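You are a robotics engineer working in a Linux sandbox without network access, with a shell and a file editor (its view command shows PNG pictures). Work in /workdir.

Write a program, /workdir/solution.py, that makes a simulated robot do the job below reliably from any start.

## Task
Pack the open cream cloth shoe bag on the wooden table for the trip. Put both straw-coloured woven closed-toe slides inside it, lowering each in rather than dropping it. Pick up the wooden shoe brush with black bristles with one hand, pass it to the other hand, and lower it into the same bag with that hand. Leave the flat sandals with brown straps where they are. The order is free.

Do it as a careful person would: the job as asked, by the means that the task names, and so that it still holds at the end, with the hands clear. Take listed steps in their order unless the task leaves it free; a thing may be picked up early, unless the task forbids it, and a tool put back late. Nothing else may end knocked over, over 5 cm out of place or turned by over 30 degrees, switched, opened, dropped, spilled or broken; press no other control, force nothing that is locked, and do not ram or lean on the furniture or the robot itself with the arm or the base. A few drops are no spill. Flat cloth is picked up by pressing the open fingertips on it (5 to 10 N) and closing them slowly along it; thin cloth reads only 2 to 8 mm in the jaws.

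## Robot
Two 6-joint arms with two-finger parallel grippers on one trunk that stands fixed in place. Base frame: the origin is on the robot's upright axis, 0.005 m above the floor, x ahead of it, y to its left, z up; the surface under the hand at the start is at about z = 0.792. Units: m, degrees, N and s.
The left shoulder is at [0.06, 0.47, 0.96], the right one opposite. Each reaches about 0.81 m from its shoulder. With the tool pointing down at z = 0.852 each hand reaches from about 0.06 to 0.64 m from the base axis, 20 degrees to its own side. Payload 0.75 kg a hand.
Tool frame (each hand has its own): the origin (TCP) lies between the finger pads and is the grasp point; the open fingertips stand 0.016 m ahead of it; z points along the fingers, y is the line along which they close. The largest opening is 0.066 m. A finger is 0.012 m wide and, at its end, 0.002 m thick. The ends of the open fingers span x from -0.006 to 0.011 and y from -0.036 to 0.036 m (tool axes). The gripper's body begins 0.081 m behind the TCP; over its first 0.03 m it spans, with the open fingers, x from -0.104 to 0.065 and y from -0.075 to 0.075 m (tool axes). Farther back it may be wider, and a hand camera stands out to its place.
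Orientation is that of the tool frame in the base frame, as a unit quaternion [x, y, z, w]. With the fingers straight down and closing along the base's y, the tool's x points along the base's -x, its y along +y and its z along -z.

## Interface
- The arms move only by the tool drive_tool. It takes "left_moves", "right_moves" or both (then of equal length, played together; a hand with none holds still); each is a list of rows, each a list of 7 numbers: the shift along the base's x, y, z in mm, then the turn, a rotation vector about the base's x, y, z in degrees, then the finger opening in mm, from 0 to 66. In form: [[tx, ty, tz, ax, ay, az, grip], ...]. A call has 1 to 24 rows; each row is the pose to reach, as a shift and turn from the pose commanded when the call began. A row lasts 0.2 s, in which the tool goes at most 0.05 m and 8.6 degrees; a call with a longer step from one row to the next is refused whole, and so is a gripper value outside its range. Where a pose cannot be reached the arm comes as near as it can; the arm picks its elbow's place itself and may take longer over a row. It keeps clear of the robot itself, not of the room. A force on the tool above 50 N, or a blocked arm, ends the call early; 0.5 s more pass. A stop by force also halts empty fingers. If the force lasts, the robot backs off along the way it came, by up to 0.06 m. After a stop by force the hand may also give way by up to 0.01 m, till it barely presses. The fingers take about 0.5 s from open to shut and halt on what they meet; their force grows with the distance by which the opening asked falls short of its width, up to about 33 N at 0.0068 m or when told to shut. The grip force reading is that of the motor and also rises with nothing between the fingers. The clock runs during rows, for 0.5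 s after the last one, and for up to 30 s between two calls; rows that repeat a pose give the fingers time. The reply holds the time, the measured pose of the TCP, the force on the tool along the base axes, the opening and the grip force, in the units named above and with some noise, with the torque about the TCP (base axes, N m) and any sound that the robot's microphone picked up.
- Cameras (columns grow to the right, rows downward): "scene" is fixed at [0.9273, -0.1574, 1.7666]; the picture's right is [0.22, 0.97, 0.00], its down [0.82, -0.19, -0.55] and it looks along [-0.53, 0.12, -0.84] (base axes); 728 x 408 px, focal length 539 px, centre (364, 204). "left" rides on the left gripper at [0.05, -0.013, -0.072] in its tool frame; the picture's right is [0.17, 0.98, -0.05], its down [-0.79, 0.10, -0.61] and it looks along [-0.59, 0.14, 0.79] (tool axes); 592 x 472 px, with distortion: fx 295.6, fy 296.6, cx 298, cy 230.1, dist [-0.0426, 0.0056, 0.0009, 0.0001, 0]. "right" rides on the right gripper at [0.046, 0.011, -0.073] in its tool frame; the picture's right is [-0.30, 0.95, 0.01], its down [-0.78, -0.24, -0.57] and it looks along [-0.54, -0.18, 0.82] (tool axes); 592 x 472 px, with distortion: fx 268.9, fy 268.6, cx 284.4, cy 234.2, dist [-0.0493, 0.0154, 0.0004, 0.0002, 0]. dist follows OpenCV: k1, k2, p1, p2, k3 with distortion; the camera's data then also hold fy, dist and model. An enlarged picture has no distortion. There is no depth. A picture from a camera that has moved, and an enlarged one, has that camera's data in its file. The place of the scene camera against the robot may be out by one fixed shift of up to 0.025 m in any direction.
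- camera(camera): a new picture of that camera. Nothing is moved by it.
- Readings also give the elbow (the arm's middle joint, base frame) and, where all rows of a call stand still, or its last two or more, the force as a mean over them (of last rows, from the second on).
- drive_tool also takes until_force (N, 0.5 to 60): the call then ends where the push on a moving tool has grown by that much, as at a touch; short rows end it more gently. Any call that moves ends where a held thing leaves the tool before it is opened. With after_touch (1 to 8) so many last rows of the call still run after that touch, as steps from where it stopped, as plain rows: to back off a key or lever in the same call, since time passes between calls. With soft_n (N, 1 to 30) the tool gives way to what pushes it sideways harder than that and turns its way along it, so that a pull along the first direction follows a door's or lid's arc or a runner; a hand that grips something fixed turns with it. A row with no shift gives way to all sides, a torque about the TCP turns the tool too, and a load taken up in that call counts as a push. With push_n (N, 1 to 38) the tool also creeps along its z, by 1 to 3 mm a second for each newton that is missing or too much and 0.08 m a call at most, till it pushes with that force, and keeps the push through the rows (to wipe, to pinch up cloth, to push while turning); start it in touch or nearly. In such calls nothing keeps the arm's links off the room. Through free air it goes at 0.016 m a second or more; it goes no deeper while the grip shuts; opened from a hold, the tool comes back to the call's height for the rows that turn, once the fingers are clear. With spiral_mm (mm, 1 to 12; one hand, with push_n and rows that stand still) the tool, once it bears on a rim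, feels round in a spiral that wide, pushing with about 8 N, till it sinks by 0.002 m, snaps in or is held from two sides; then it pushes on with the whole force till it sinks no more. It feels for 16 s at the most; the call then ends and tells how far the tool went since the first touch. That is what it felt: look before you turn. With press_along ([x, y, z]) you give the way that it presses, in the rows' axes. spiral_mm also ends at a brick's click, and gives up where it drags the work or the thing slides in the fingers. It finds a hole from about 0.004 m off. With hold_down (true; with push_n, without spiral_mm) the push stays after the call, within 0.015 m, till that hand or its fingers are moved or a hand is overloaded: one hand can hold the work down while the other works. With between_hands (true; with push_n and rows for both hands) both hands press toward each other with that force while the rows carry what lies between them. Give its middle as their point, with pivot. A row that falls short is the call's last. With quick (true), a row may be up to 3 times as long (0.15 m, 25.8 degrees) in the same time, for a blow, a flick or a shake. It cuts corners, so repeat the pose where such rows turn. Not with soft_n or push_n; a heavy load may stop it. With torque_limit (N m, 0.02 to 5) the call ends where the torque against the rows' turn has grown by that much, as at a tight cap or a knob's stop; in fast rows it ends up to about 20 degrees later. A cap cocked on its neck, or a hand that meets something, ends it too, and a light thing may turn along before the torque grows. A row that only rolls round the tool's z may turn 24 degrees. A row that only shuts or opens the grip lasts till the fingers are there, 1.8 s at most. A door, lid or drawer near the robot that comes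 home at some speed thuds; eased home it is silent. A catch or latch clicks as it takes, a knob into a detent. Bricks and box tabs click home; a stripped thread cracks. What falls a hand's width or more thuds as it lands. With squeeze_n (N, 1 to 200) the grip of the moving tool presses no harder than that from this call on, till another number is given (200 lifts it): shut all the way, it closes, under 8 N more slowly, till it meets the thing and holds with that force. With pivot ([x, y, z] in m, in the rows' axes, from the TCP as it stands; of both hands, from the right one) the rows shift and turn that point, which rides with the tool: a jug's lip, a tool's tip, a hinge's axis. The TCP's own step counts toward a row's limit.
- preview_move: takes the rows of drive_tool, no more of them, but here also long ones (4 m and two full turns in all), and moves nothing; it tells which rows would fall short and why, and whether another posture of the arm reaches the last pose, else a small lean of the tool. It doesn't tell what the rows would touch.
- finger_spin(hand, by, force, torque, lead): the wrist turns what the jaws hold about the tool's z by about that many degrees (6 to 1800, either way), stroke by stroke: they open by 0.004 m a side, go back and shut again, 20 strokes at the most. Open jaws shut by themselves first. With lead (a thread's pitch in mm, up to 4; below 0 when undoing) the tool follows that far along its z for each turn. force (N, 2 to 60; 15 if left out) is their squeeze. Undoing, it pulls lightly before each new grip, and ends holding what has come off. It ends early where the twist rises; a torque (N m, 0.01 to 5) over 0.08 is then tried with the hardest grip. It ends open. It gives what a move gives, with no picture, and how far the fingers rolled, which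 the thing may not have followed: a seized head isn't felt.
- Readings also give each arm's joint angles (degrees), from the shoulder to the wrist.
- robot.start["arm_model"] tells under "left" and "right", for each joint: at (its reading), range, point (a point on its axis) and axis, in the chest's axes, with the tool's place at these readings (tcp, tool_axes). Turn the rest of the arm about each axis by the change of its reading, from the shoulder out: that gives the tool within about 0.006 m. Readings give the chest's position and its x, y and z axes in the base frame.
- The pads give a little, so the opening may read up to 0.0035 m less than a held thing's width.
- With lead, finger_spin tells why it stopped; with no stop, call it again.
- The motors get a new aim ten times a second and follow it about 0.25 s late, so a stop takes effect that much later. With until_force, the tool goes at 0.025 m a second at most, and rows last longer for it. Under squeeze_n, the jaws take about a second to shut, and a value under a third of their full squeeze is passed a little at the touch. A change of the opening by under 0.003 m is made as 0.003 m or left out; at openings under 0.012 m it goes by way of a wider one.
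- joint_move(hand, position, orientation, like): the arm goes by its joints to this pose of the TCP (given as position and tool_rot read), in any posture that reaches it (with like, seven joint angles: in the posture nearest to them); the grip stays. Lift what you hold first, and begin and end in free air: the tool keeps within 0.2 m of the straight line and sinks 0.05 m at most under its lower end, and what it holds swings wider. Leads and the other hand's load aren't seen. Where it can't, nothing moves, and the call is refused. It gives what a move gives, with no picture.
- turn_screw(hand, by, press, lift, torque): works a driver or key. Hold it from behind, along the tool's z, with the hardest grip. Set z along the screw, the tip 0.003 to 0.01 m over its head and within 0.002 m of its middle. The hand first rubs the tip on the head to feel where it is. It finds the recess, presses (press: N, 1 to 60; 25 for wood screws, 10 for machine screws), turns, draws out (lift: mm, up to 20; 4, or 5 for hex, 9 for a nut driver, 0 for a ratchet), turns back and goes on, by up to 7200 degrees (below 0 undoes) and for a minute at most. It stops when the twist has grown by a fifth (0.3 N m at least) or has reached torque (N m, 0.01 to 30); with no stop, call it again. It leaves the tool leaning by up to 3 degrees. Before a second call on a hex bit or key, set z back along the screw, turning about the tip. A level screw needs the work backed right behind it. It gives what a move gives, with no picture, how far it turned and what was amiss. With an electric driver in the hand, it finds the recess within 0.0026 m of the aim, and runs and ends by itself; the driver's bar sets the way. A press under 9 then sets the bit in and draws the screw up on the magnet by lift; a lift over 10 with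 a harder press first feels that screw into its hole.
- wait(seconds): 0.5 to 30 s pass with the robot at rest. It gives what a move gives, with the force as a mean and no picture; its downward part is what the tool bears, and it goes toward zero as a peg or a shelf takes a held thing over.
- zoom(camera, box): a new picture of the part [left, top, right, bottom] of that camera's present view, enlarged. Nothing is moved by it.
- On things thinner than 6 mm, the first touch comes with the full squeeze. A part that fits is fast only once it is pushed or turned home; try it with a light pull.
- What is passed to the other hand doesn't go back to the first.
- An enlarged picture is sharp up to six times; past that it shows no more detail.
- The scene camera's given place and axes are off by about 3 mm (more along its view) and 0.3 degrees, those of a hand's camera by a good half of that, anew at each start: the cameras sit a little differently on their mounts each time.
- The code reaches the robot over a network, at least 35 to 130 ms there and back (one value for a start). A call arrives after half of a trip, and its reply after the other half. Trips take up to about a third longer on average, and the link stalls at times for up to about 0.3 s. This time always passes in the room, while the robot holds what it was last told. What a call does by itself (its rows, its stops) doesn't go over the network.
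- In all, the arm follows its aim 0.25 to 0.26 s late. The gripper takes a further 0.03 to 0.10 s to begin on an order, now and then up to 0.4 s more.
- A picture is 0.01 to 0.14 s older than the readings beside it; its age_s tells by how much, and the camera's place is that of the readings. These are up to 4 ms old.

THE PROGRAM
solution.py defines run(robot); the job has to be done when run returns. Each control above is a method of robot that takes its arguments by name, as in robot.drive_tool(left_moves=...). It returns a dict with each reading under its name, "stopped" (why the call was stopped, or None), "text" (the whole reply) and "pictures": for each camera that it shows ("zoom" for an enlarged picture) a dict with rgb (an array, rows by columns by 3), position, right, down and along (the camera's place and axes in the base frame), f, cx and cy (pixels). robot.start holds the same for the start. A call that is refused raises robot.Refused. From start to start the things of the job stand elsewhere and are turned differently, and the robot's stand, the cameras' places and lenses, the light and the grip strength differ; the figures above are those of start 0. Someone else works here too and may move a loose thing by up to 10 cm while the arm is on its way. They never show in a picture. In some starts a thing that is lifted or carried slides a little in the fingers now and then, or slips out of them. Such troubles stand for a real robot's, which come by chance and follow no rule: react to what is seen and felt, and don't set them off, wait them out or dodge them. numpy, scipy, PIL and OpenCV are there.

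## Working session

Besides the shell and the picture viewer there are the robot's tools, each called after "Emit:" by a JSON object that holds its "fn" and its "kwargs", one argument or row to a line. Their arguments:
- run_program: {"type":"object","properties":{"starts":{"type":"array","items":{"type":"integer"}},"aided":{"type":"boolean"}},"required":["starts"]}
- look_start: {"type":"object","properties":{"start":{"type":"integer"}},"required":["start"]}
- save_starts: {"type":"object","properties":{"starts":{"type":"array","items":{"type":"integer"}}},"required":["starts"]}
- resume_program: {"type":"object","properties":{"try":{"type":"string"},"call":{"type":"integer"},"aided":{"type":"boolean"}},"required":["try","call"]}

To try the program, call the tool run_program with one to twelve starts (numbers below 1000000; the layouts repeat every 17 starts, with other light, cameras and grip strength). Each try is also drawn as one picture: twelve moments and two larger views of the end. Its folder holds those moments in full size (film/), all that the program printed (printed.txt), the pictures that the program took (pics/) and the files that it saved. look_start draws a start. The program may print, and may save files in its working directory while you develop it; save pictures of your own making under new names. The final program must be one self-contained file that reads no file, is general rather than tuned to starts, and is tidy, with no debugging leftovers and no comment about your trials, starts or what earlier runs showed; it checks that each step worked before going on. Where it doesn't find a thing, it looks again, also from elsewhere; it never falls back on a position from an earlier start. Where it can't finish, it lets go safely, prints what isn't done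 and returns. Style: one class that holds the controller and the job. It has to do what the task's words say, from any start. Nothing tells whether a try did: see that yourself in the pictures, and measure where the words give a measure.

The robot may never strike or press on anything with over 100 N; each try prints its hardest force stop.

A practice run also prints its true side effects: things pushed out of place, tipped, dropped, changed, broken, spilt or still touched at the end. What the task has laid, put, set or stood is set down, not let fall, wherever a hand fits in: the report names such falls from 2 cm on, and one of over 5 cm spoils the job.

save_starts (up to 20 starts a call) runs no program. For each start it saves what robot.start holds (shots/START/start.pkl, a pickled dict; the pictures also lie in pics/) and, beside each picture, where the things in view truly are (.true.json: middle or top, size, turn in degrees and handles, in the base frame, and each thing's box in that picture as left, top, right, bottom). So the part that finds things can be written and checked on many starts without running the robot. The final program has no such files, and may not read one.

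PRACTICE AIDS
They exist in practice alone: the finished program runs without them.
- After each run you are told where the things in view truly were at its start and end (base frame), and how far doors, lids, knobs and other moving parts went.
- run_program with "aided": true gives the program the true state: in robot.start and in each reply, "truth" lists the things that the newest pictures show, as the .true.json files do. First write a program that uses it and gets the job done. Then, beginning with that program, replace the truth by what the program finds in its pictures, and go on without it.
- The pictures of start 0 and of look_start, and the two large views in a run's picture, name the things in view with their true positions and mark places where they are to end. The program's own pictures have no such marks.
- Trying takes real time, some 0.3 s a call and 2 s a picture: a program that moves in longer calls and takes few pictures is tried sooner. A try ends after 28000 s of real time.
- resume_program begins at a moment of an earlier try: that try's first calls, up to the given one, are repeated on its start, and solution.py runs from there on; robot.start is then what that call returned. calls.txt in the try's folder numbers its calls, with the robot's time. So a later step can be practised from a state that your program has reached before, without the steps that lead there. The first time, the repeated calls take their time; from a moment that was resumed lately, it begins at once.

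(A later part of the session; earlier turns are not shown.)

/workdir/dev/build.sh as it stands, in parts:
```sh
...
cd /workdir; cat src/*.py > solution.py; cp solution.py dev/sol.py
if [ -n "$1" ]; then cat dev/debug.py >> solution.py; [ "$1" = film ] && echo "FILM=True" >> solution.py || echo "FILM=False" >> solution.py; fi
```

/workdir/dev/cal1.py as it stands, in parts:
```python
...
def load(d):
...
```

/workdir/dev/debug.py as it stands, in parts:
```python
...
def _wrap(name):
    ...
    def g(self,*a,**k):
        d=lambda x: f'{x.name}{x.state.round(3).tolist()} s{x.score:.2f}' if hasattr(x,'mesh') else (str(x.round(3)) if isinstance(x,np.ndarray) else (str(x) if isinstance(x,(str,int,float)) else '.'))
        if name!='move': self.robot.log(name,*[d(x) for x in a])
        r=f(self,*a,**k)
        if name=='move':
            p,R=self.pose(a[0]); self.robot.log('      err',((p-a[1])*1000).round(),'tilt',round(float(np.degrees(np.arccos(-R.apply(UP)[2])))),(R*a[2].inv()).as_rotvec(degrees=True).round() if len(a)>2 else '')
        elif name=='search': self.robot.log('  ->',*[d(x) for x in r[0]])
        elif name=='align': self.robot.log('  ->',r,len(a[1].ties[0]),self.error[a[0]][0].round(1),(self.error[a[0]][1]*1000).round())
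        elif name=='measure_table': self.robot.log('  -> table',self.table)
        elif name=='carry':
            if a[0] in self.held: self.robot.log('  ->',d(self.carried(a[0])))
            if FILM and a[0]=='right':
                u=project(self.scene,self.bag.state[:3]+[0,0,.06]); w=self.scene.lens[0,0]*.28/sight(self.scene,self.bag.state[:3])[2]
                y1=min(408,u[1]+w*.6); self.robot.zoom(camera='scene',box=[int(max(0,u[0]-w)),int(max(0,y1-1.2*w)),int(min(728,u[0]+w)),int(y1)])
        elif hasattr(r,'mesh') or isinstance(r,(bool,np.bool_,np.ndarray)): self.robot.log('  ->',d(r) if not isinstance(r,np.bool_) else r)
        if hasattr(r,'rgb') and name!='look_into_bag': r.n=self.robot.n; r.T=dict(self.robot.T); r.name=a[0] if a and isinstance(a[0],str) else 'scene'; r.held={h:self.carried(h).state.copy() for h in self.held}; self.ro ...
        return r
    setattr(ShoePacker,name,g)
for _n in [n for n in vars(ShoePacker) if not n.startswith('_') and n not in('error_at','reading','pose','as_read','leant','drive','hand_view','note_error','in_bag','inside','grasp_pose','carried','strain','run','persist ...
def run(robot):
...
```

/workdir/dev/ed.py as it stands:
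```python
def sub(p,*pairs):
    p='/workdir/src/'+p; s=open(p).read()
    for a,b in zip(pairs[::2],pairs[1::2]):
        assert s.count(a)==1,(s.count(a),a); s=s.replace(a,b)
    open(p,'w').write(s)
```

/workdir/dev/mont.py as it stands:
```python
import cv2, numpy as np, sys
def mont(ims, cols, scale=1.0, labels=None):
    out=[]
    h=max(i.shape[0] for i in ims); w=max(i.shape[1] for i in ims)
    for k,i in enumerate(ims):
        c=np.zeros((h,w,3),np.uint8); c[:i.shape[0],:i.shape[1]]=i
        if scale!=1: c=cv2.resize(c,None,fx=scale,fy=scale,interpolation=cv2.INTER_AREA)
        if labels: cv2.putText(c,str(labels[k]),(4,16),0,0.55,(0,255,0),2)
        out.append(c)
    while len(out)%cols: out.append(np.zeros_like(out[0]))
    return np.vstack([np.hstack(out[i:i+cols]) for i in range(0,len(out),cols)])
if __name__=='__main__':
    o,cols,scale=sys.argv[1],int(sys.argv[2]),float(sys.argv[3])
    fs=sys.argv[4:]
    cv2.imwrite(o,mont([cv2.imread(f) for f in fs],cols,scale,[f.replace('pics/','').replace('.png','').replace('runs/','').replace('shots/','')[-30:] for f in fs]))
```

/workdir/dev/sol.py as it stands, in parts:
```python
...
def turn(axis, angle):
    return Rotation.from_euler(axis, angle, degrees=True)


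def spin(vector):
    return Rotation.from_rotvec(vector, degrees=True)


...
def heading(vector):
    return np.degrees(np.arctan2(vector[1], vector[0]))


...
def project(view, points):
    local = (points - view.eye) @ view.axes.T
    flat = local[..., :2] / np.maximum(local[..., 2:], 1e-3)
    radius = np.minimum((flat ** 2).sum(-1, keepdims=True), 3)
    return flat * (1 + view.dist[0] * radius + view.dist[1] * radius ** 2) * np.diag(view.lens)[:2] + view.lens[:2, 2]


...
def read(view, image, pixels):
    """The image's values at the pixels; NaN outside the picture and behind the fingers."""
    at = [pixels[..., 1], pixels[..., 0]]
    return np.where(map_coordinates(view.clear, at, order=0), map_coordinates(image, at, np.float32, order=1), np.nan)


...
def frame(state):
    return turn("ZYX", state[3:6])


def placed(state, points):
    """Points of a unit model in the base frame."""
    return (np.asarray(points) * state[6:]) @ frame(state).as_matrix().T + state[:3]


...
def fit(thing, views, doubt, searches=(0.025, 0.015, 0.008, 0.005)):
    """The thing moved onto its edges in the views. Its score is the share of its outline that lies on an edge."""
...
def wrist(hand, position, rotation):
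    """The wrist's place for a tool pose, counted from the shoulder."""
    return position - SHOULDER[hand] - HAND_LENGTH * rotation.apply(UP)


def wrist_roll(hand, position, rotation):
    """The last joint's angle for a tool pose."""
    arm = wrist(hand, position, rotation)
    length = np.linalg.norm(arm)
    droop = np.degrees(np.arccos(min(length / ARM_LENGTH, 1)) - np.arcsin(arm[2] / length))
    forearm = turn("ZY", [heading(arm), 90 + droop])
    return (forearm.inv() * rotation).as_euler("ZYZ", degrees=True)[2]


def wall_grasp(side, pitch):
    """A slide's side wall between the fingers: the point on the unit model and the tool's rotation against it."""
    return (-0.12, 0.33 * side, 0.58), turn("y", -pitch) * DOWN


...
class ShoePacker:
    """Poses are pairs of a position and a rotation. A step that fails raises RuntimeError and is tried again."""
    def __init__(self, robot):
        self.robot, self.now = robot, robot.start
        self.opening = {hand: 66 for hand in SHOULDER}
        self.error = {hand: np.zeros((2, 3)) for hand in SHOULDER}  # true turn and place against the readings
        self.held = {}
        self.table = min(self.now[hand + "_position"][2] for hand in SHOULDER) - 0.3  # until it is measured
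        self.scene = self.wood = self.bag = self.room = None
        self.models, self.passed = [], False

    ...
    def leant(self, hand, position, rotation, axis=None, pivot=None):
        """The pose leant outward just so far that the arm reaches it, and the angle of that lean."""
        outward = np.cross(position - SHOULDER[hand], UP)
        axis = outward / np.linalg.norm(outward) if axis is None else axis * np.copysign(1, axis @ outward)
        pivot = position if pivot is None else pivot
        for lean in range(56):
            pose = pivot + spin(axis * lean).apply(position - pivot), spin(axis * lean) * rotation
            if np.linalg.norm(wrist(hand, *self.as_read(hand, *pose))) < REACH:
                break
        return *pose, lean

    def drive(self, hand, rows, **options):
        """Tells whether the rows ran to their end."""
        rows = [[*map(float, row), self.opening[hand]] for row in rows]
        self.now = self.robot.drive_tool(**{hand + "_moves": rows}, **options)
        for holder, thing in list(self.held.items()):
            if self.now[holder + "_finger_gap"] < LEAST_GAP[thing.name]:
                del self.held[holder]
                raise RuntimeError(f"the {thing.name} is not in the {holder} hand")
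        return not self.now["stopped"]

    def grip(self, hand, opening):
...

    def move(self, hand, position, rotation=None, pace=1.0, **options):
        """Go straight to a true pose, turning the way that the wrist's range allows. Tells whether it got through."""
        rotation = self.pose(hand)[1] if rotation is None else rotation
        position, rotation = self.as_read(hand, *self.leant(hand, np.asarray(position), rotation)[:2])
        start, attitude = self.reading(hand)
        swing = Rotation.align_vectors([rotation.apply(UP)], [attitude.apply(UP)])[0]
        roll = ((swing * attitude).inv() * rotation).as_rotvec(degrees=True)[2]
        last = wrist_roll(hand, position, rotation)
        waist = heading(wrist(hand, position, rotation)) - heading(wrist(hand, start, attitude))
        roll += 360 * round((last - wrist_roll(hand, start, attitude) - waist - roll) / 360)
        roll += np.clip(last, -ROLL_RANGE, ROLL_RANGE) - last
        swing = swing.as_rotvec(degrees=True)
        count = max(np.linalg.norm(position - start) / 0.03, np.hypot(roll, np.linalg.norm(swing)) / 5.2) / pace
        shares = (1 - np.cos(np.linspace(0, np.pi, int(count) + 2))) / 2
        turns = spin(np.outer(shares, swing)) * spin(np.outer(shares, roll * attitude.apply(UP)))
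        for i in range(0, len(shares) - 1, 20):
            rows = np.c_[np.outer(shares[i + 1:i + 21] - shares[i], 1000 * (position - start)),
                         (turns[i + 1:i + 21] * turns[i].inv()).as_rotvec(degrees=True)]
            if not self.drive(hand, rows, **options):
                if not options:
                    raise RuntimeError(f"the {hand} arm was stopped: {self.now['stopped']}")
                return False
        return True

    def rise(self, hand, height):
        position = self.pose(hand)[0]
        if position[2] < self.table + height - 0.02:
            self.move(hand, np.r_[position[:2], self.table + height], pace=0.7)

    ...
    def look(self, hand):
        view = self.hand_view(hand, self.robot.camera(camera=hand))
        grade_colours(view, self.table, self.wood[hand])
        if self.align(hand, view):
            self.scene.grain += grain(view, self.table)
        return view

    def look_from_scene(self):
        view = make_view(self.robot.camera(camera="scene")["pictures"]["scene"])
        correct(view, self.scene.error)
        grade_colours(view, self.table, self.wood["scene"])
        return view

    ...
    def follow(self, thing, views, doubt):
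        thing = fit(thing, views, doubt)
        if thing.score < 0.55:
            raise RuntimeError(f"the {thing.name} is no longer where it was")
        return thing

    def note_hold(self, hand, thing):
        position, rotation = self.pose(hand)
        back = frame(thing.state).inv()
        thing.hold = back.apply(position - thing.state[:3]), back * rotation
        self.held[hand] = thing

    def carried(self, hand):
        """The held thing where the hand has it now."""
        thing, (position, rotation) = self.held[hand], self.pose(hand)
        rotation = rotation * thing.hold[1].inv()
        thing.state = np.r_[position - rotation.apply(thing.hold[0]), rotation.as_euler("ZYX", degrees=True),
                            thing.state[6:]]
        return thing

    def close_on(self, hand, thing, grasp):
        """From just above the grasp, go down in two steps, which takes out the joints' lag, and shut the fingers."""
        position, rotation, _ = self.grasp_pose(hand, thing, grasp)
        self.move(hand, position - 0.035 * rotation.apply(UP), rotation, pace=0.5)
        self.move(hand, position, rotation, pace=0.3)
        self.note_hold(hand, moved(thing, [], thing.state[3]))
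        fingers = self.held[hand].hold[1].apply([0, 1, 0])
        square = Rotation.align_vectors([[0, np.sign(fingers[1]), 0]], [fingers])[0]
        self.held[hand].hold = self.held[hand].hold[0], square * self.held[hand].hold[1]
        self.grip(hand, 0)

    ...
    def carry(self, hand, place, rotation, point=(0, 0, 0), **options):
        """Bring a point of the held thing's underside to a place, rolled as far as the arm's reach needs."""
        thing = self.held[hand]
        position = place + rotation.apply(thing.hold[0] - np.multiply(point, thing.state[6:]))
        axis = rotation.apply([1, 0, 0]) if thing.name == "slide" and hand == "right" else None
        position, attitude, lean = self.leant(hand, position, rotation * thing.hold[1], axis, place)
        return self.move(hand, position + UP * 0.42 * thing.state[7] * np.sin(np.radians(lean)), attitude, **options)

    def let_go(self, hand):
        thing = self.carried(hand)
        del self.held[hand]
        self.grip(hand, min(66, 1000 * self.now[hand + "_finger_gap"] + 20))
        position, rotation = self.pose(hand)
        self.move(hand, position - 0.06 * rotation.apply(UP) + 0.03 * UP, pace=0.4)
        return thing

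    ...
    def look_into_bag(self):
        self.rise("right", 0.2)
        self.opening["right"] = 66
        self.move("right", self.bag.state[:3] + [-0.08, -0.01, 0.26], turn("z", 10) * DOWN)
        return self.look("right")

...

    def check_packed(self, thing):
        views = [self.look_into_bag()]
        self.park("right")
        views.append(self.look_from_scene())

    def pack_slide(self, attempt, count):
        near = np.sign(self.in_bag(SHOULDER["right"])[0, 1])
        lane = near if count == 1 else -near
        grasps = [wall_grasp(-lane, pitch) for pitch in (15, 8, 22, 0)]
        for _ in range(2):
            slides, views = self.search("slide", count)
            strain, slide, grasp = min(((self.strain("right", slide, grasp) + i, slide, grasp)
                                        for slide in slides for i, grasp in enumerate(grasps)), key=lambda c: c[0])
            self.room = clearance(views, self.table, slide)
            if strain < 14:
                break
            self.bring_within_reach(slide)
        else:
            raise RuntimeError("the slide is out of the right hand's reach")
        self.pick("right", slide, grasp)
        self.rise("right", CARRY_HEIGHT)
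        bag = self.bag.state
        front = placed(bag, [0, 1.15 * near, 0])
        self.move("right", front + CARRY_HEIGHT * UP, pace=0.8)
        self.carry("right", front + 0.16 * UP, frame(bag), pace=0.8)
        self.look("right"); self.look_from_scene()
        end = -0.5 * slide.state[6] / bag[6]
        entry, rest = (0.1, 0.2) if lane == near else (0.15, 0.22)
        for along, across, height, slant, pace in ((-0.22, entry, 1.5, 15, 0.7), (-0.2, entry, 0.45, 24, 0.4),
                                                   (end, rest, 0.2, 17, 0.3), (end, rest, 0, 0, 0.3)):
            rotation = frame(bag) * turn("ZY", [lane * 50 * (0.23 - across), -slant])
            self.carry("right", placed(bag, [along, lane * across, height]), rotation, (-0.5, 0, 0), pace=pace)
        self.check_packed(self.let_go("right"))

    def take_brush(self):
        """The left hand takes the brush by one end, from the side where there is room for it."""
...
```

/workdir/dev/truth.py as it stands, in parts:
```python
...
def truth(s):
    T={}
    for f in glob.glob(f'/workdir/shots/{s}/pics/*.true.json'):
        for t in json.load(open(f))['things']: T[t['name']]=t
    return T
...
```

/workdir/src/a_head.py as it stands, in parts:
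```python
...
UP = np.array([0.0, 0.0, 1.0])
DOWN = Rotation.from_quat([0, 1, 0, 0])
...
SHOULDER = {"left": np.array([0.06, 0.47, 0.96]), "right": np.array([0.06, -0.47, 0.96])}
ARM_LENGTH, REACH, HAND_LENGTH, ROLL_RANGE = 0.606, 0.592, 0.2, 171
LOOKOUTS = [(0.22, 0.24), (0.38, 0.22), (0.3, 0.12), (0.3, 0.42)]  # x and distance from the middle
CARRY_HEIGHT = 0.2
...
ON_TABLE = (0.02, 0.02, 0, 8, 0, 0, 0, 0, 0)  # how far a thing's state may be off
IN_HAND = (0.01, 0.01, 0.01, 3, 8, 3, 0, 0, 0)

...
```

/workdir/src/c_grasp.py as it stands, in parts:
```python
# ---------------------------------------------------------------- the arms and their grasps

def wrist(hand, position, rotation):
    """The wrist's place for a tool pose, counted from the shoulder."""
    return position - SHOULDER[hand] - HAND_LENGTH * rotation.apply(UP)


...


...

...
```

View /tmp/a.jpg

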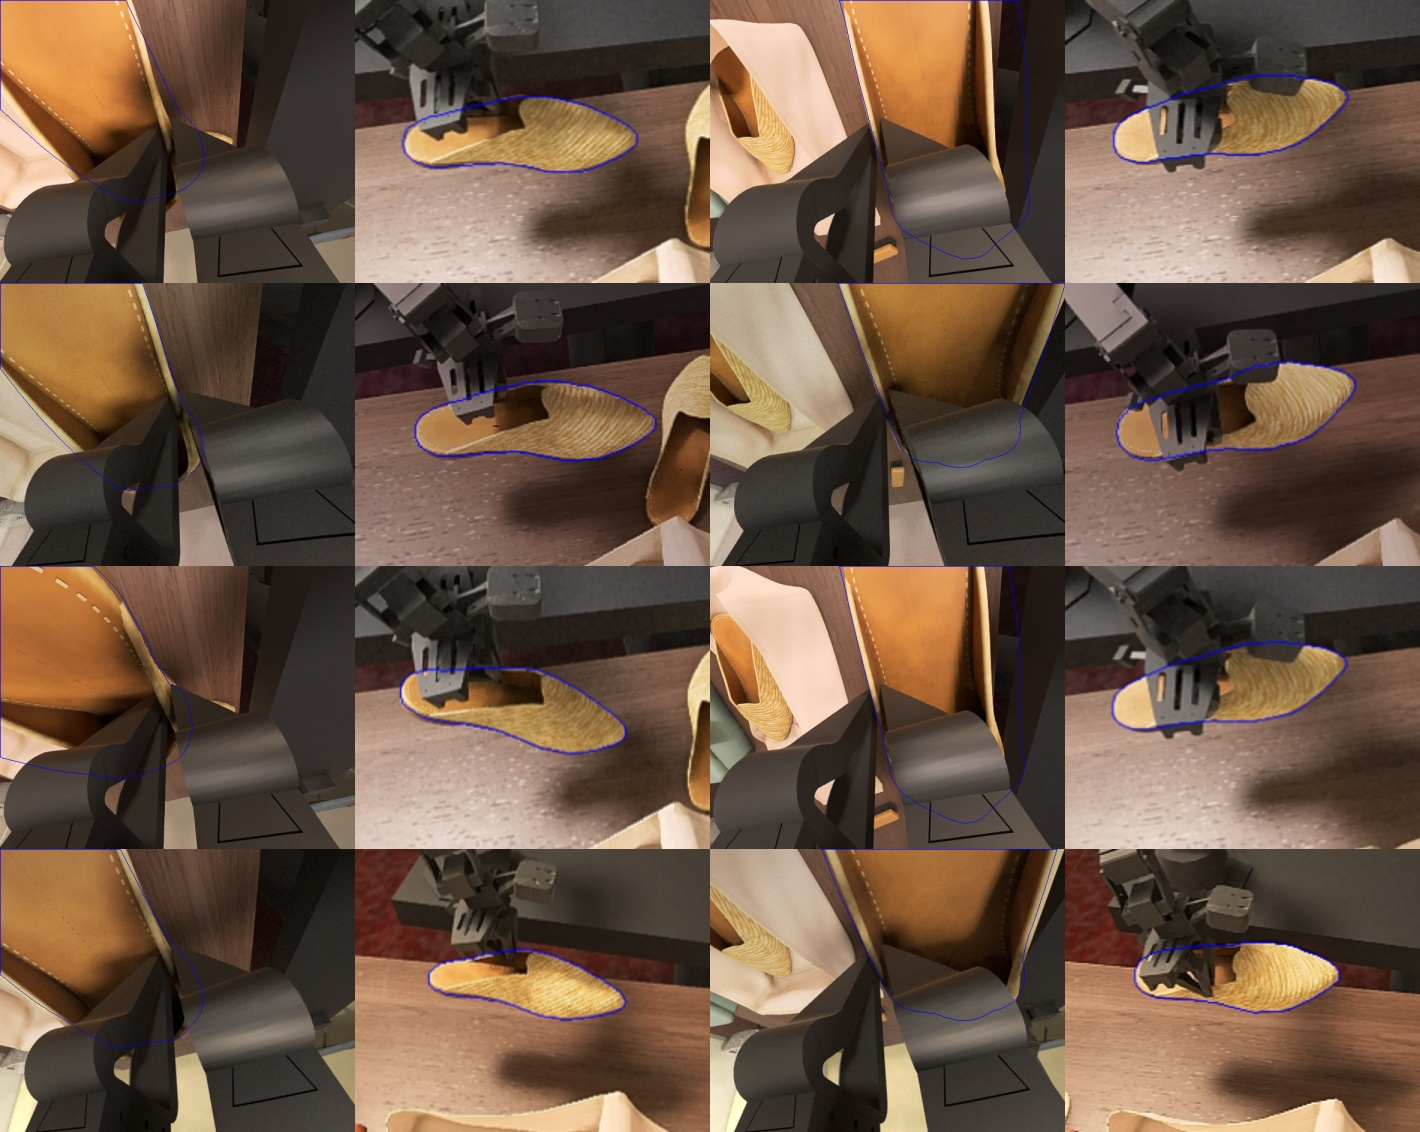

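```bash
cd /workdir/dev; cat > d9.py <<'EOF'
from shape import *
ims=[];lab=[]
for d,tags in(('008_start7',('scene','bag')),('009_start16',('scene',)),('009_start15',('scene',))):
    vs,z=pickle.load(open('/workdir/runs/'+d+'/cal.pkl','rb')); t=vs[0].T['shoe bag']; c=np.array(t['corners']); yaw=heading(c[1]-c[0]+c[2]-c[3]); s=np.linalg.norm((c[1]-c[0])[:2])/.537
    o=np.r_[t['centre'][:2],z]+turn('z',yaw).apply([-.092*s,0,0])
    for v in vs:
        if v.tag in tags:
            a,b=np.meshgrid(np.arange(-.2,.2,1/1500),np.arange(-.15,.15,1/1500))
            u=project(v,turn('z',yaw).apply(np.c_[a.ravel(),-b.ravel(),0*a.ravel()+0.10]*s).reshape(*a.shape,3)+o).astype(np.float32)
            im=cv2.remap(v.rgb[...,::-1].copy(),u,None,cv2.INTER_CUBIC); im=(255*(im/255)**2.2).astype(np.uint8)
            for x in range(0,600,75): cv2.line(im,(x,0),(x,450),(255,0,0),1)
            for x in range(0,450,75): cv2.line(im,(0,x),(600,x),(255,0,0),1)
            ims.append(im); lab.append(str((turn('z',-yaw).apply(v.eye-o)/s).round(2)))
cv2.imwrite('/tmp/a.jpg',mont(ims,3,1,lab))
EOF
python d9.py
```

```text
(no output)
```

View /tmp/a.jpg

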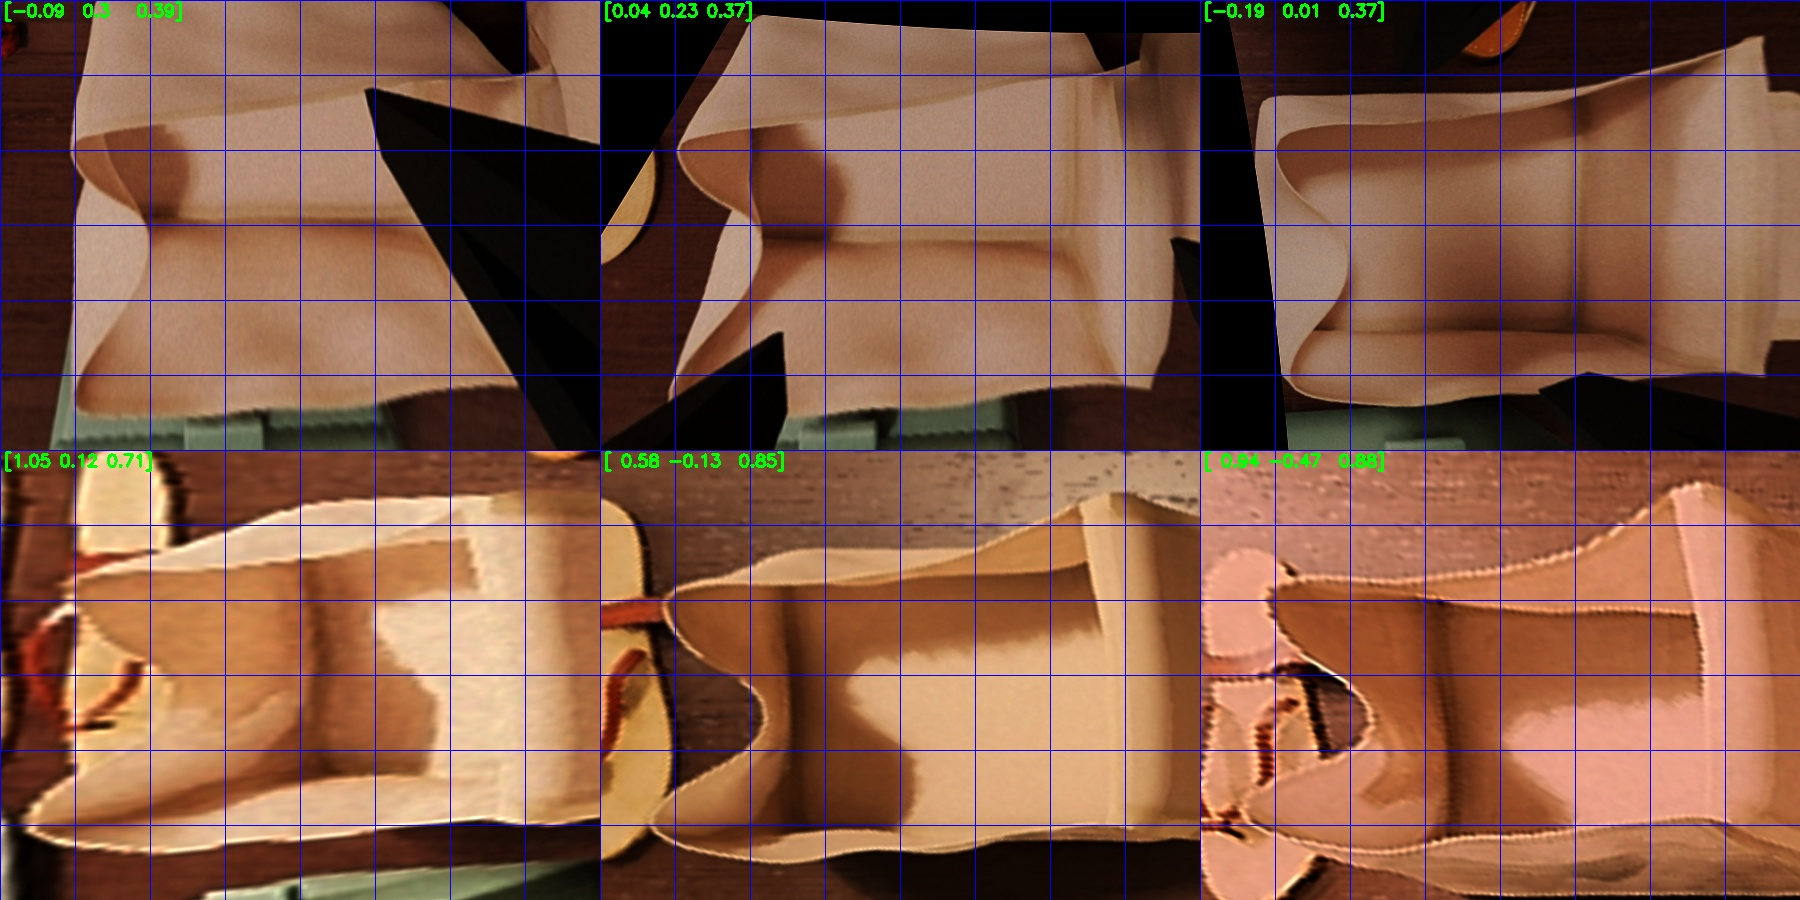

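```bash
cd /workdir/dev; grep -B8 -A1 "left the tool" ../runs/015_start0/trace.txt | cut -c1-220; python - <<'EOF'
from ed import sub
sub('a_head.py','LOOKOUTS =','FRICTION = np.array([0.3, 1.05, 0.55])  # by so much the waist, the shoulder and the elbow trail their aim\nLOOKOUTS =',
'IN_HAND = (0.01, 0.01, 0.01, 3, 8, 3, 0, 0, 0)','IN_HAND = (0.01, 0.01, 0.01, 5, 10, 5, 0, 0, 0)','0.606, 0.592','0.606, 0.59')
s=open('/workdir/src/c_grasp.py').read()
a=s.index('def wrist_roll('); b=s.index('def wall_grasp(')
sub('c_grasp.py',s[a:b],'''def arm_angles(hand, position, rotation):
    """The waist's heading, the upper arm's rise and the forearm's rise against the upper arm, for a tool pose."""
    arm = wrist(hand, position, rotation)
    length = np.linalg.norm(arm)
    bend = np.degrees(np.arccos(min(length / ARM_LENGTH, 1)))
    return np.array([heading(arm), np.degrees(np.arcsin(arm[2] / length)) + bend, -2 * bend])


def wrist_roll(hand, position, rotation):
    waist, upper, lower = arm_angles(hand, position, rotation)
    return (turn("ZY", [waist, 90 - upper - lower]).inv() * rotation).as_euler("ZYZ", degrees=True)[2]


def turned(position, rotation, vector, centre):
    return centre + spin(vector).apply(position - centre), spin(vector) * rotation


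def with_lead(hand, pose, lead):
    """The tool pose after the waist, the shoulder and the elbow have turned a little further."""
    waist, upper, _ = arm_angles(hand, *pose)
    hinge = turn("z", waist).apply([0, -1, 0])
    elbow = SHOULDER[hand] + turn("ZY", [waist, -upper]).apply([ARM_LENGTH / 2, 0, 0])
    return turned(*turned(*pose, lead[2] * hinge, elbow), lead[1] * hinge + lead[0] * UP, SHOULDER[hand])


''','(-0.12, 0.33 * side, 0.58), turn("y", -pitch) * DOWN','(-0.08, 0.33 * side, 0.56), turn("ZXY", [5 * side, 9 * side, -pitch]) * DOWN')
s=open('/workdir/src/d_job.py').read()
a=s.index('        count = max(np.linalg.norm(position - start)'); b=s.index('    def rise(')
c=s.index('        self.carry("right", front + 0.16'); d=s.index('        self.check_packed(self.let_go("right"))\n\n    def take')
sub('d_job.py',s[a:b],'''        count = max(np.linalg.norm(position - start) / 0.022, np.hypot(roll, np.linalg.norm(swing)) / 4.7) / pace
        shares = (1 - np.cos(np.linspace(0, np.pi, max(int(count) + 2, 5)))) / 2
        return [(start + share * (position - start), spin(share * swing) * attitude * turn("z", share * roll))
                for share in shares]

    def move(self, hand, position, rotation=None, pace=1.0):
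        """Go to a true pose. The joints' aims run ahead by as much as their friction holds them back."""
        path = self.path(hand, position, self.pose(hand)[1] if rotation is None else rotation, pace)
        first, aims = self.lead[hand], path[:1]
        for pose, change in zip(path[1:], np.diff([arm_angles(hand, *pose) for pose in path], axis=0)):
            change = np.clip(5 * change, -0.7 * FRICTION, 0.7 * FRICTION)
            self.lead[hand] = np.clip(self.lead[hand] + change, -FRICTION, FRICTION)
            aims.append(with_lead(hand, pose, self.lead[hand] - first))
        for i in range(0, len(aims) - 1, 20):
            self.drive(hand, [np.r_[1000 * (aim[0] - aims[i][0]), (aim[1] * aims[i][1].inv()).as_rotvec(degrees=True)]
                              for aim in aims[i + 1:i + 21]])

''',
'''    def move(self, hand, position, rotation=None, pace=1.0, **options):
        """Go straight to a true pose, turning the way that the wrist's range allows. Tells whether it got through."""
        rotation = self.pose(hand)[1] if rotation is None else rotation
''','''    def path(self, hand, position, rotation, pace):
        """Poses, as they will be read, on the straight way to a true pose, turning the way the wrist's range allows."""
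''',
'''    def drive(self, hand, rows, **options):
        """Tells whether the rows ran to their end."""
''','''    def drive(self, hand, rows):
''','rows}, **options)','rows})',
'''        return not self.now["stopped"]
''','''        if self.now["stopped"]:
            raise RuntimeError(f"the {hand} arm {self.now['stopped']}")
''',
'pose = pivot + spin(axis * lean).apply(position - pivot), spin(axis * lean) * rotation','pose = turned(position, rotation, axis * lean, pivot)',
'        self.held = {}\n','        self.lead = {hand: np.zeros(3) for hand in SHOULDER}\n        self.held = {}\n',
'''        fingers = self.held[hand].hold[1].apply([0, 1, 0])
        square = Rotation.align_vectors([[0, np.sign(fingers[1]), 0]], [fingers])[0]
''','''        square = Rotation.align_vectors([grasp[1].apply([0, 1, 0])], [self.held[hand].hold[1].apply([0, 1, 0])])[0]
''',
s[c:d],'''        self.carry("right", front + 0.16 * UP, frame(bag))
        self.inspect_slide()
        scale, end = bag[6] / 0.3, -0.5 * slide.state[6] / bag[6] - 0.015
        entry, rest = (0.085, 0.21) if lane == near else (0.12, 0.24)
        for along, across, height, slant, pace in ((-0.2, entry, 1.5, 18, 0.9), (-0.23, entry, 0.65, 25, 0.5),
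                                                   (end + 0.02, entry, 0.35, 22, 0.4), (end, entry + 0.02, 0.25, 11, 0.4),
                                                   (end, rest, 0, 0, 0.3)):
            rotation = frame(bag) * turn("y", -slant)
            self.carry("right", placed(bag, [along, lane * across, height]), rotation, (-0.5, 0, 0), pace=pace)
''',
'wall_grasp(-lane, pitch) for pitch in (15, 8, 22, 0)','wall_grasp(-near, pitch) for pitch in (12, 6, 18, 0)',
'if strain < 14:','if strain < 18:',
'''    def check_packed(''','''    def watch(self, point):
        """The left hand's view of a point, from the side."""
        position = np.r_[0.28, max(point[1] + 0.36, 0), self.table + 0.32]
        self.move("left", position, turn("ZY", [heading(point - position), -40]) * DOWN)
        return self.look("left")

    def inspect_slide(self):
        """See how the slide hangs in the right hand."""
        slide = self.carried("right")
        views = [self.watch(slide.state[:3]), self.look_from_scene()]
        seen = self.follow(fit(slide, views, IN_HAND, [0.035]), views, IN_HAND)
        self.note_hold("right", seen)
        if abs(seen.state[4] - slide.state[4]) > 15:
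            raise RuntimeError("the slide has turned in the fingers")

    def check_packed(''',
'self.move("right", self.bag.state[:3] + [-0.08, -0.01, 0.26], turn("z", 10) * DOWN)','self.move("right", self.bag.state[:3] + [-0.13, -0.01, 0.29], turn("ZY", [168, 33]) * DOWN)')
s=open('debug.py').read().replace("'error_at',","'error_at','path',").replace("and name!='look_into_bag'","and name in('look','look_from_scene')"); open('debug.py','w').write(s)
EOF
cd ..; sh dev/build.sh film; cd dev; cat > d10.py <<'EOF'
from sol import *
from truth import truth
for st in range(17):
    T=truth(st); t=T['shoe bag']; c=np.array(t['corners']); yaw=heading(c[1]-c[0]+c[2]-c[3]); s=np.linalg.norm((c[1]-c[0])[:2])/.537; z=c[1,2]
    bag=np.r_[np.r_[t['centre'][:2],z]+turn('z',yaw).apply([-.092*s,0,0]),yaw,0,0,np.array([.3,.21,.1])*s]; size=np.array([.27,.092,.064])*s
    J=ShoePacker(SimpleNamespace(start={'left_position':[0,0,1],'right_position':[0,0,1]})); out=f'{st:2} d{np.linalg.norm((bag[:3]-SHOULDER["right"])[:2]):.2f}'
    for lane,side in((-1,1),(-1,-1),(1,-1)):
        g=wall_grasp(side,15); entry,rest=(0.085, 0.21) if lane == 1 else (0.12, 0.24); end=-.465; out+=' |'
        for al,ac,h,sl in((-0.2, entry, 1.5, 18), (-0.23, entry, 0.65, 25),(end + 0.02, entry, 0.35, 22), (end, entry + 0.02, 0.25, 11),(end, rest, 0, 0)):
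            R=frame(bag)*turn('y',-sl); p=placed(bag,[al,lane*ac,h]); out+=f" {J.leant('right',p+R.apply((np.array(g[0])+[.5,0,0])*size),R*g[1],R.apply([1,0,0]),p)[2]:2}"
    print(out)
EOF
python d10.py
```

```text
follow slide[0.359, -0.002, 0.795, 87.56, 0.0, 0.0, 0.273, 0.094, 0.065] s1.00 . .
  -> slide[0.359, -0.003, 0.795, 87.549, 0.0, 0.0, 0.273, 0.094, 0.065] s1.00
close_on right slide[0.359, -0.003, 0.795, 87.549, 0.0, 0.0, 0.273, 0.094, 0.065] s1.00 .
   #92 r t 156.6 [0.389, -0.0459, 0.8647] F [-10.7, -12.9, 1.2] gap 0.0418 q [49, 34, 0, 80, 10, 54, -45]   
      err [-0.  0. -1.] tilt 15 [-0. -0. -0.]
   #93 r t 158.1 [0.3908, -0.0378, 0.8327] F [-10.0, -13.8, 3.2] gap 0.0418 q [50, 38, 0, 80, 11, 50, -46]   
      err [ 1. -1.  1.] tilt 15 [ 0. -0.  0.]
   #94 r t 159.7 [0.3922, -0.0357, 0.8342] F [-6.0, -10.3, 2.5] gap 0.005 q [50, 38, 0, 79, 11, 50, -46]   
   #95 r t 162.5 [0.3926, -0.0332, 0.9703] F [7.6, 7.0, 4.9] gap 0.0 q [50, 32, 0, 62, 9, 75, -41] stopped in row 8 (right hand): the held thing left the tool; the commanded pose is now the measured one  
sition: [0.0001, 0.0001, 0.9599] | chest axes: [[1.0, 0.0, 0.0], [0.0, 1.0, 0.0], [0.0, 0.0, 1.0]] | stopped in row 8 (right hand): the held thing left the tool; the commanded pose is now the measured one
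recover
 0 d0.67 | 33 22 16 20 29 | 31 20 14 18 27 | 20  9  3  5  2
 1 d0.61 | 10  2  0  1 11 |  6  0  0  0  7 |  0  0  0  0  0
 2 d0.66 | 23 17 13 17 26 | 19 13  9 13 22 |  9  3  0  1  0
 3 d0.67 | 34 22 15 19 29 | 32 20 13 17 27 | 20  8  2  4  2
 4 d0.66 | 33 22 18 20 28 | 31 20 16 18 26 | 20  9  5  5  2
 5 d0.61 | 21 11  7  9 15 | 19  9  5  7 13 |  8  0  0  0  0
 6 d0.59 | 20 13 13 12 16 | 18 11 11 10 13 |  7  0  0  0  0
 7 d0.63 | 13  5  0  5 15 | 10  2  0  1 12 |  0  0  0  0  0
 8 d0.71 | 47 40 37 39 46 | 45 38 35 37 44 | 33 26 24 22 16
 9 d0.69 | 40 33 29 31 39 | 38 30 27 29 36 | 27 19 16 15 11
10 d0.61 |  8  0  0  0  9 |  5  0  0  0  5 |  0  0  0  0  0
11 d0.67 | 35 26 22 24 31 | 32 23 20 22 29 | 22 12  9  9  4
12 d0.64 | 25 16 12 14 21 | 23 14 10 12 19 | 12  3  0  0  0
13 d0.54 |  0  0  0  0  0 |  0  0  0  0  0 |  0  0  0  0  0
14 d0.67 | 35 27 24 26 32 | 33 25 21 23 30 | 22 14 10 10  6
15 d0.64 | 24 15 10 13 21 | 22 12  8 11 18 | 11  1  0  0  0
16 d0.70 | 44 36 33 35 42 | 42 34 31 32 40 | 30 22 19 19 14
```

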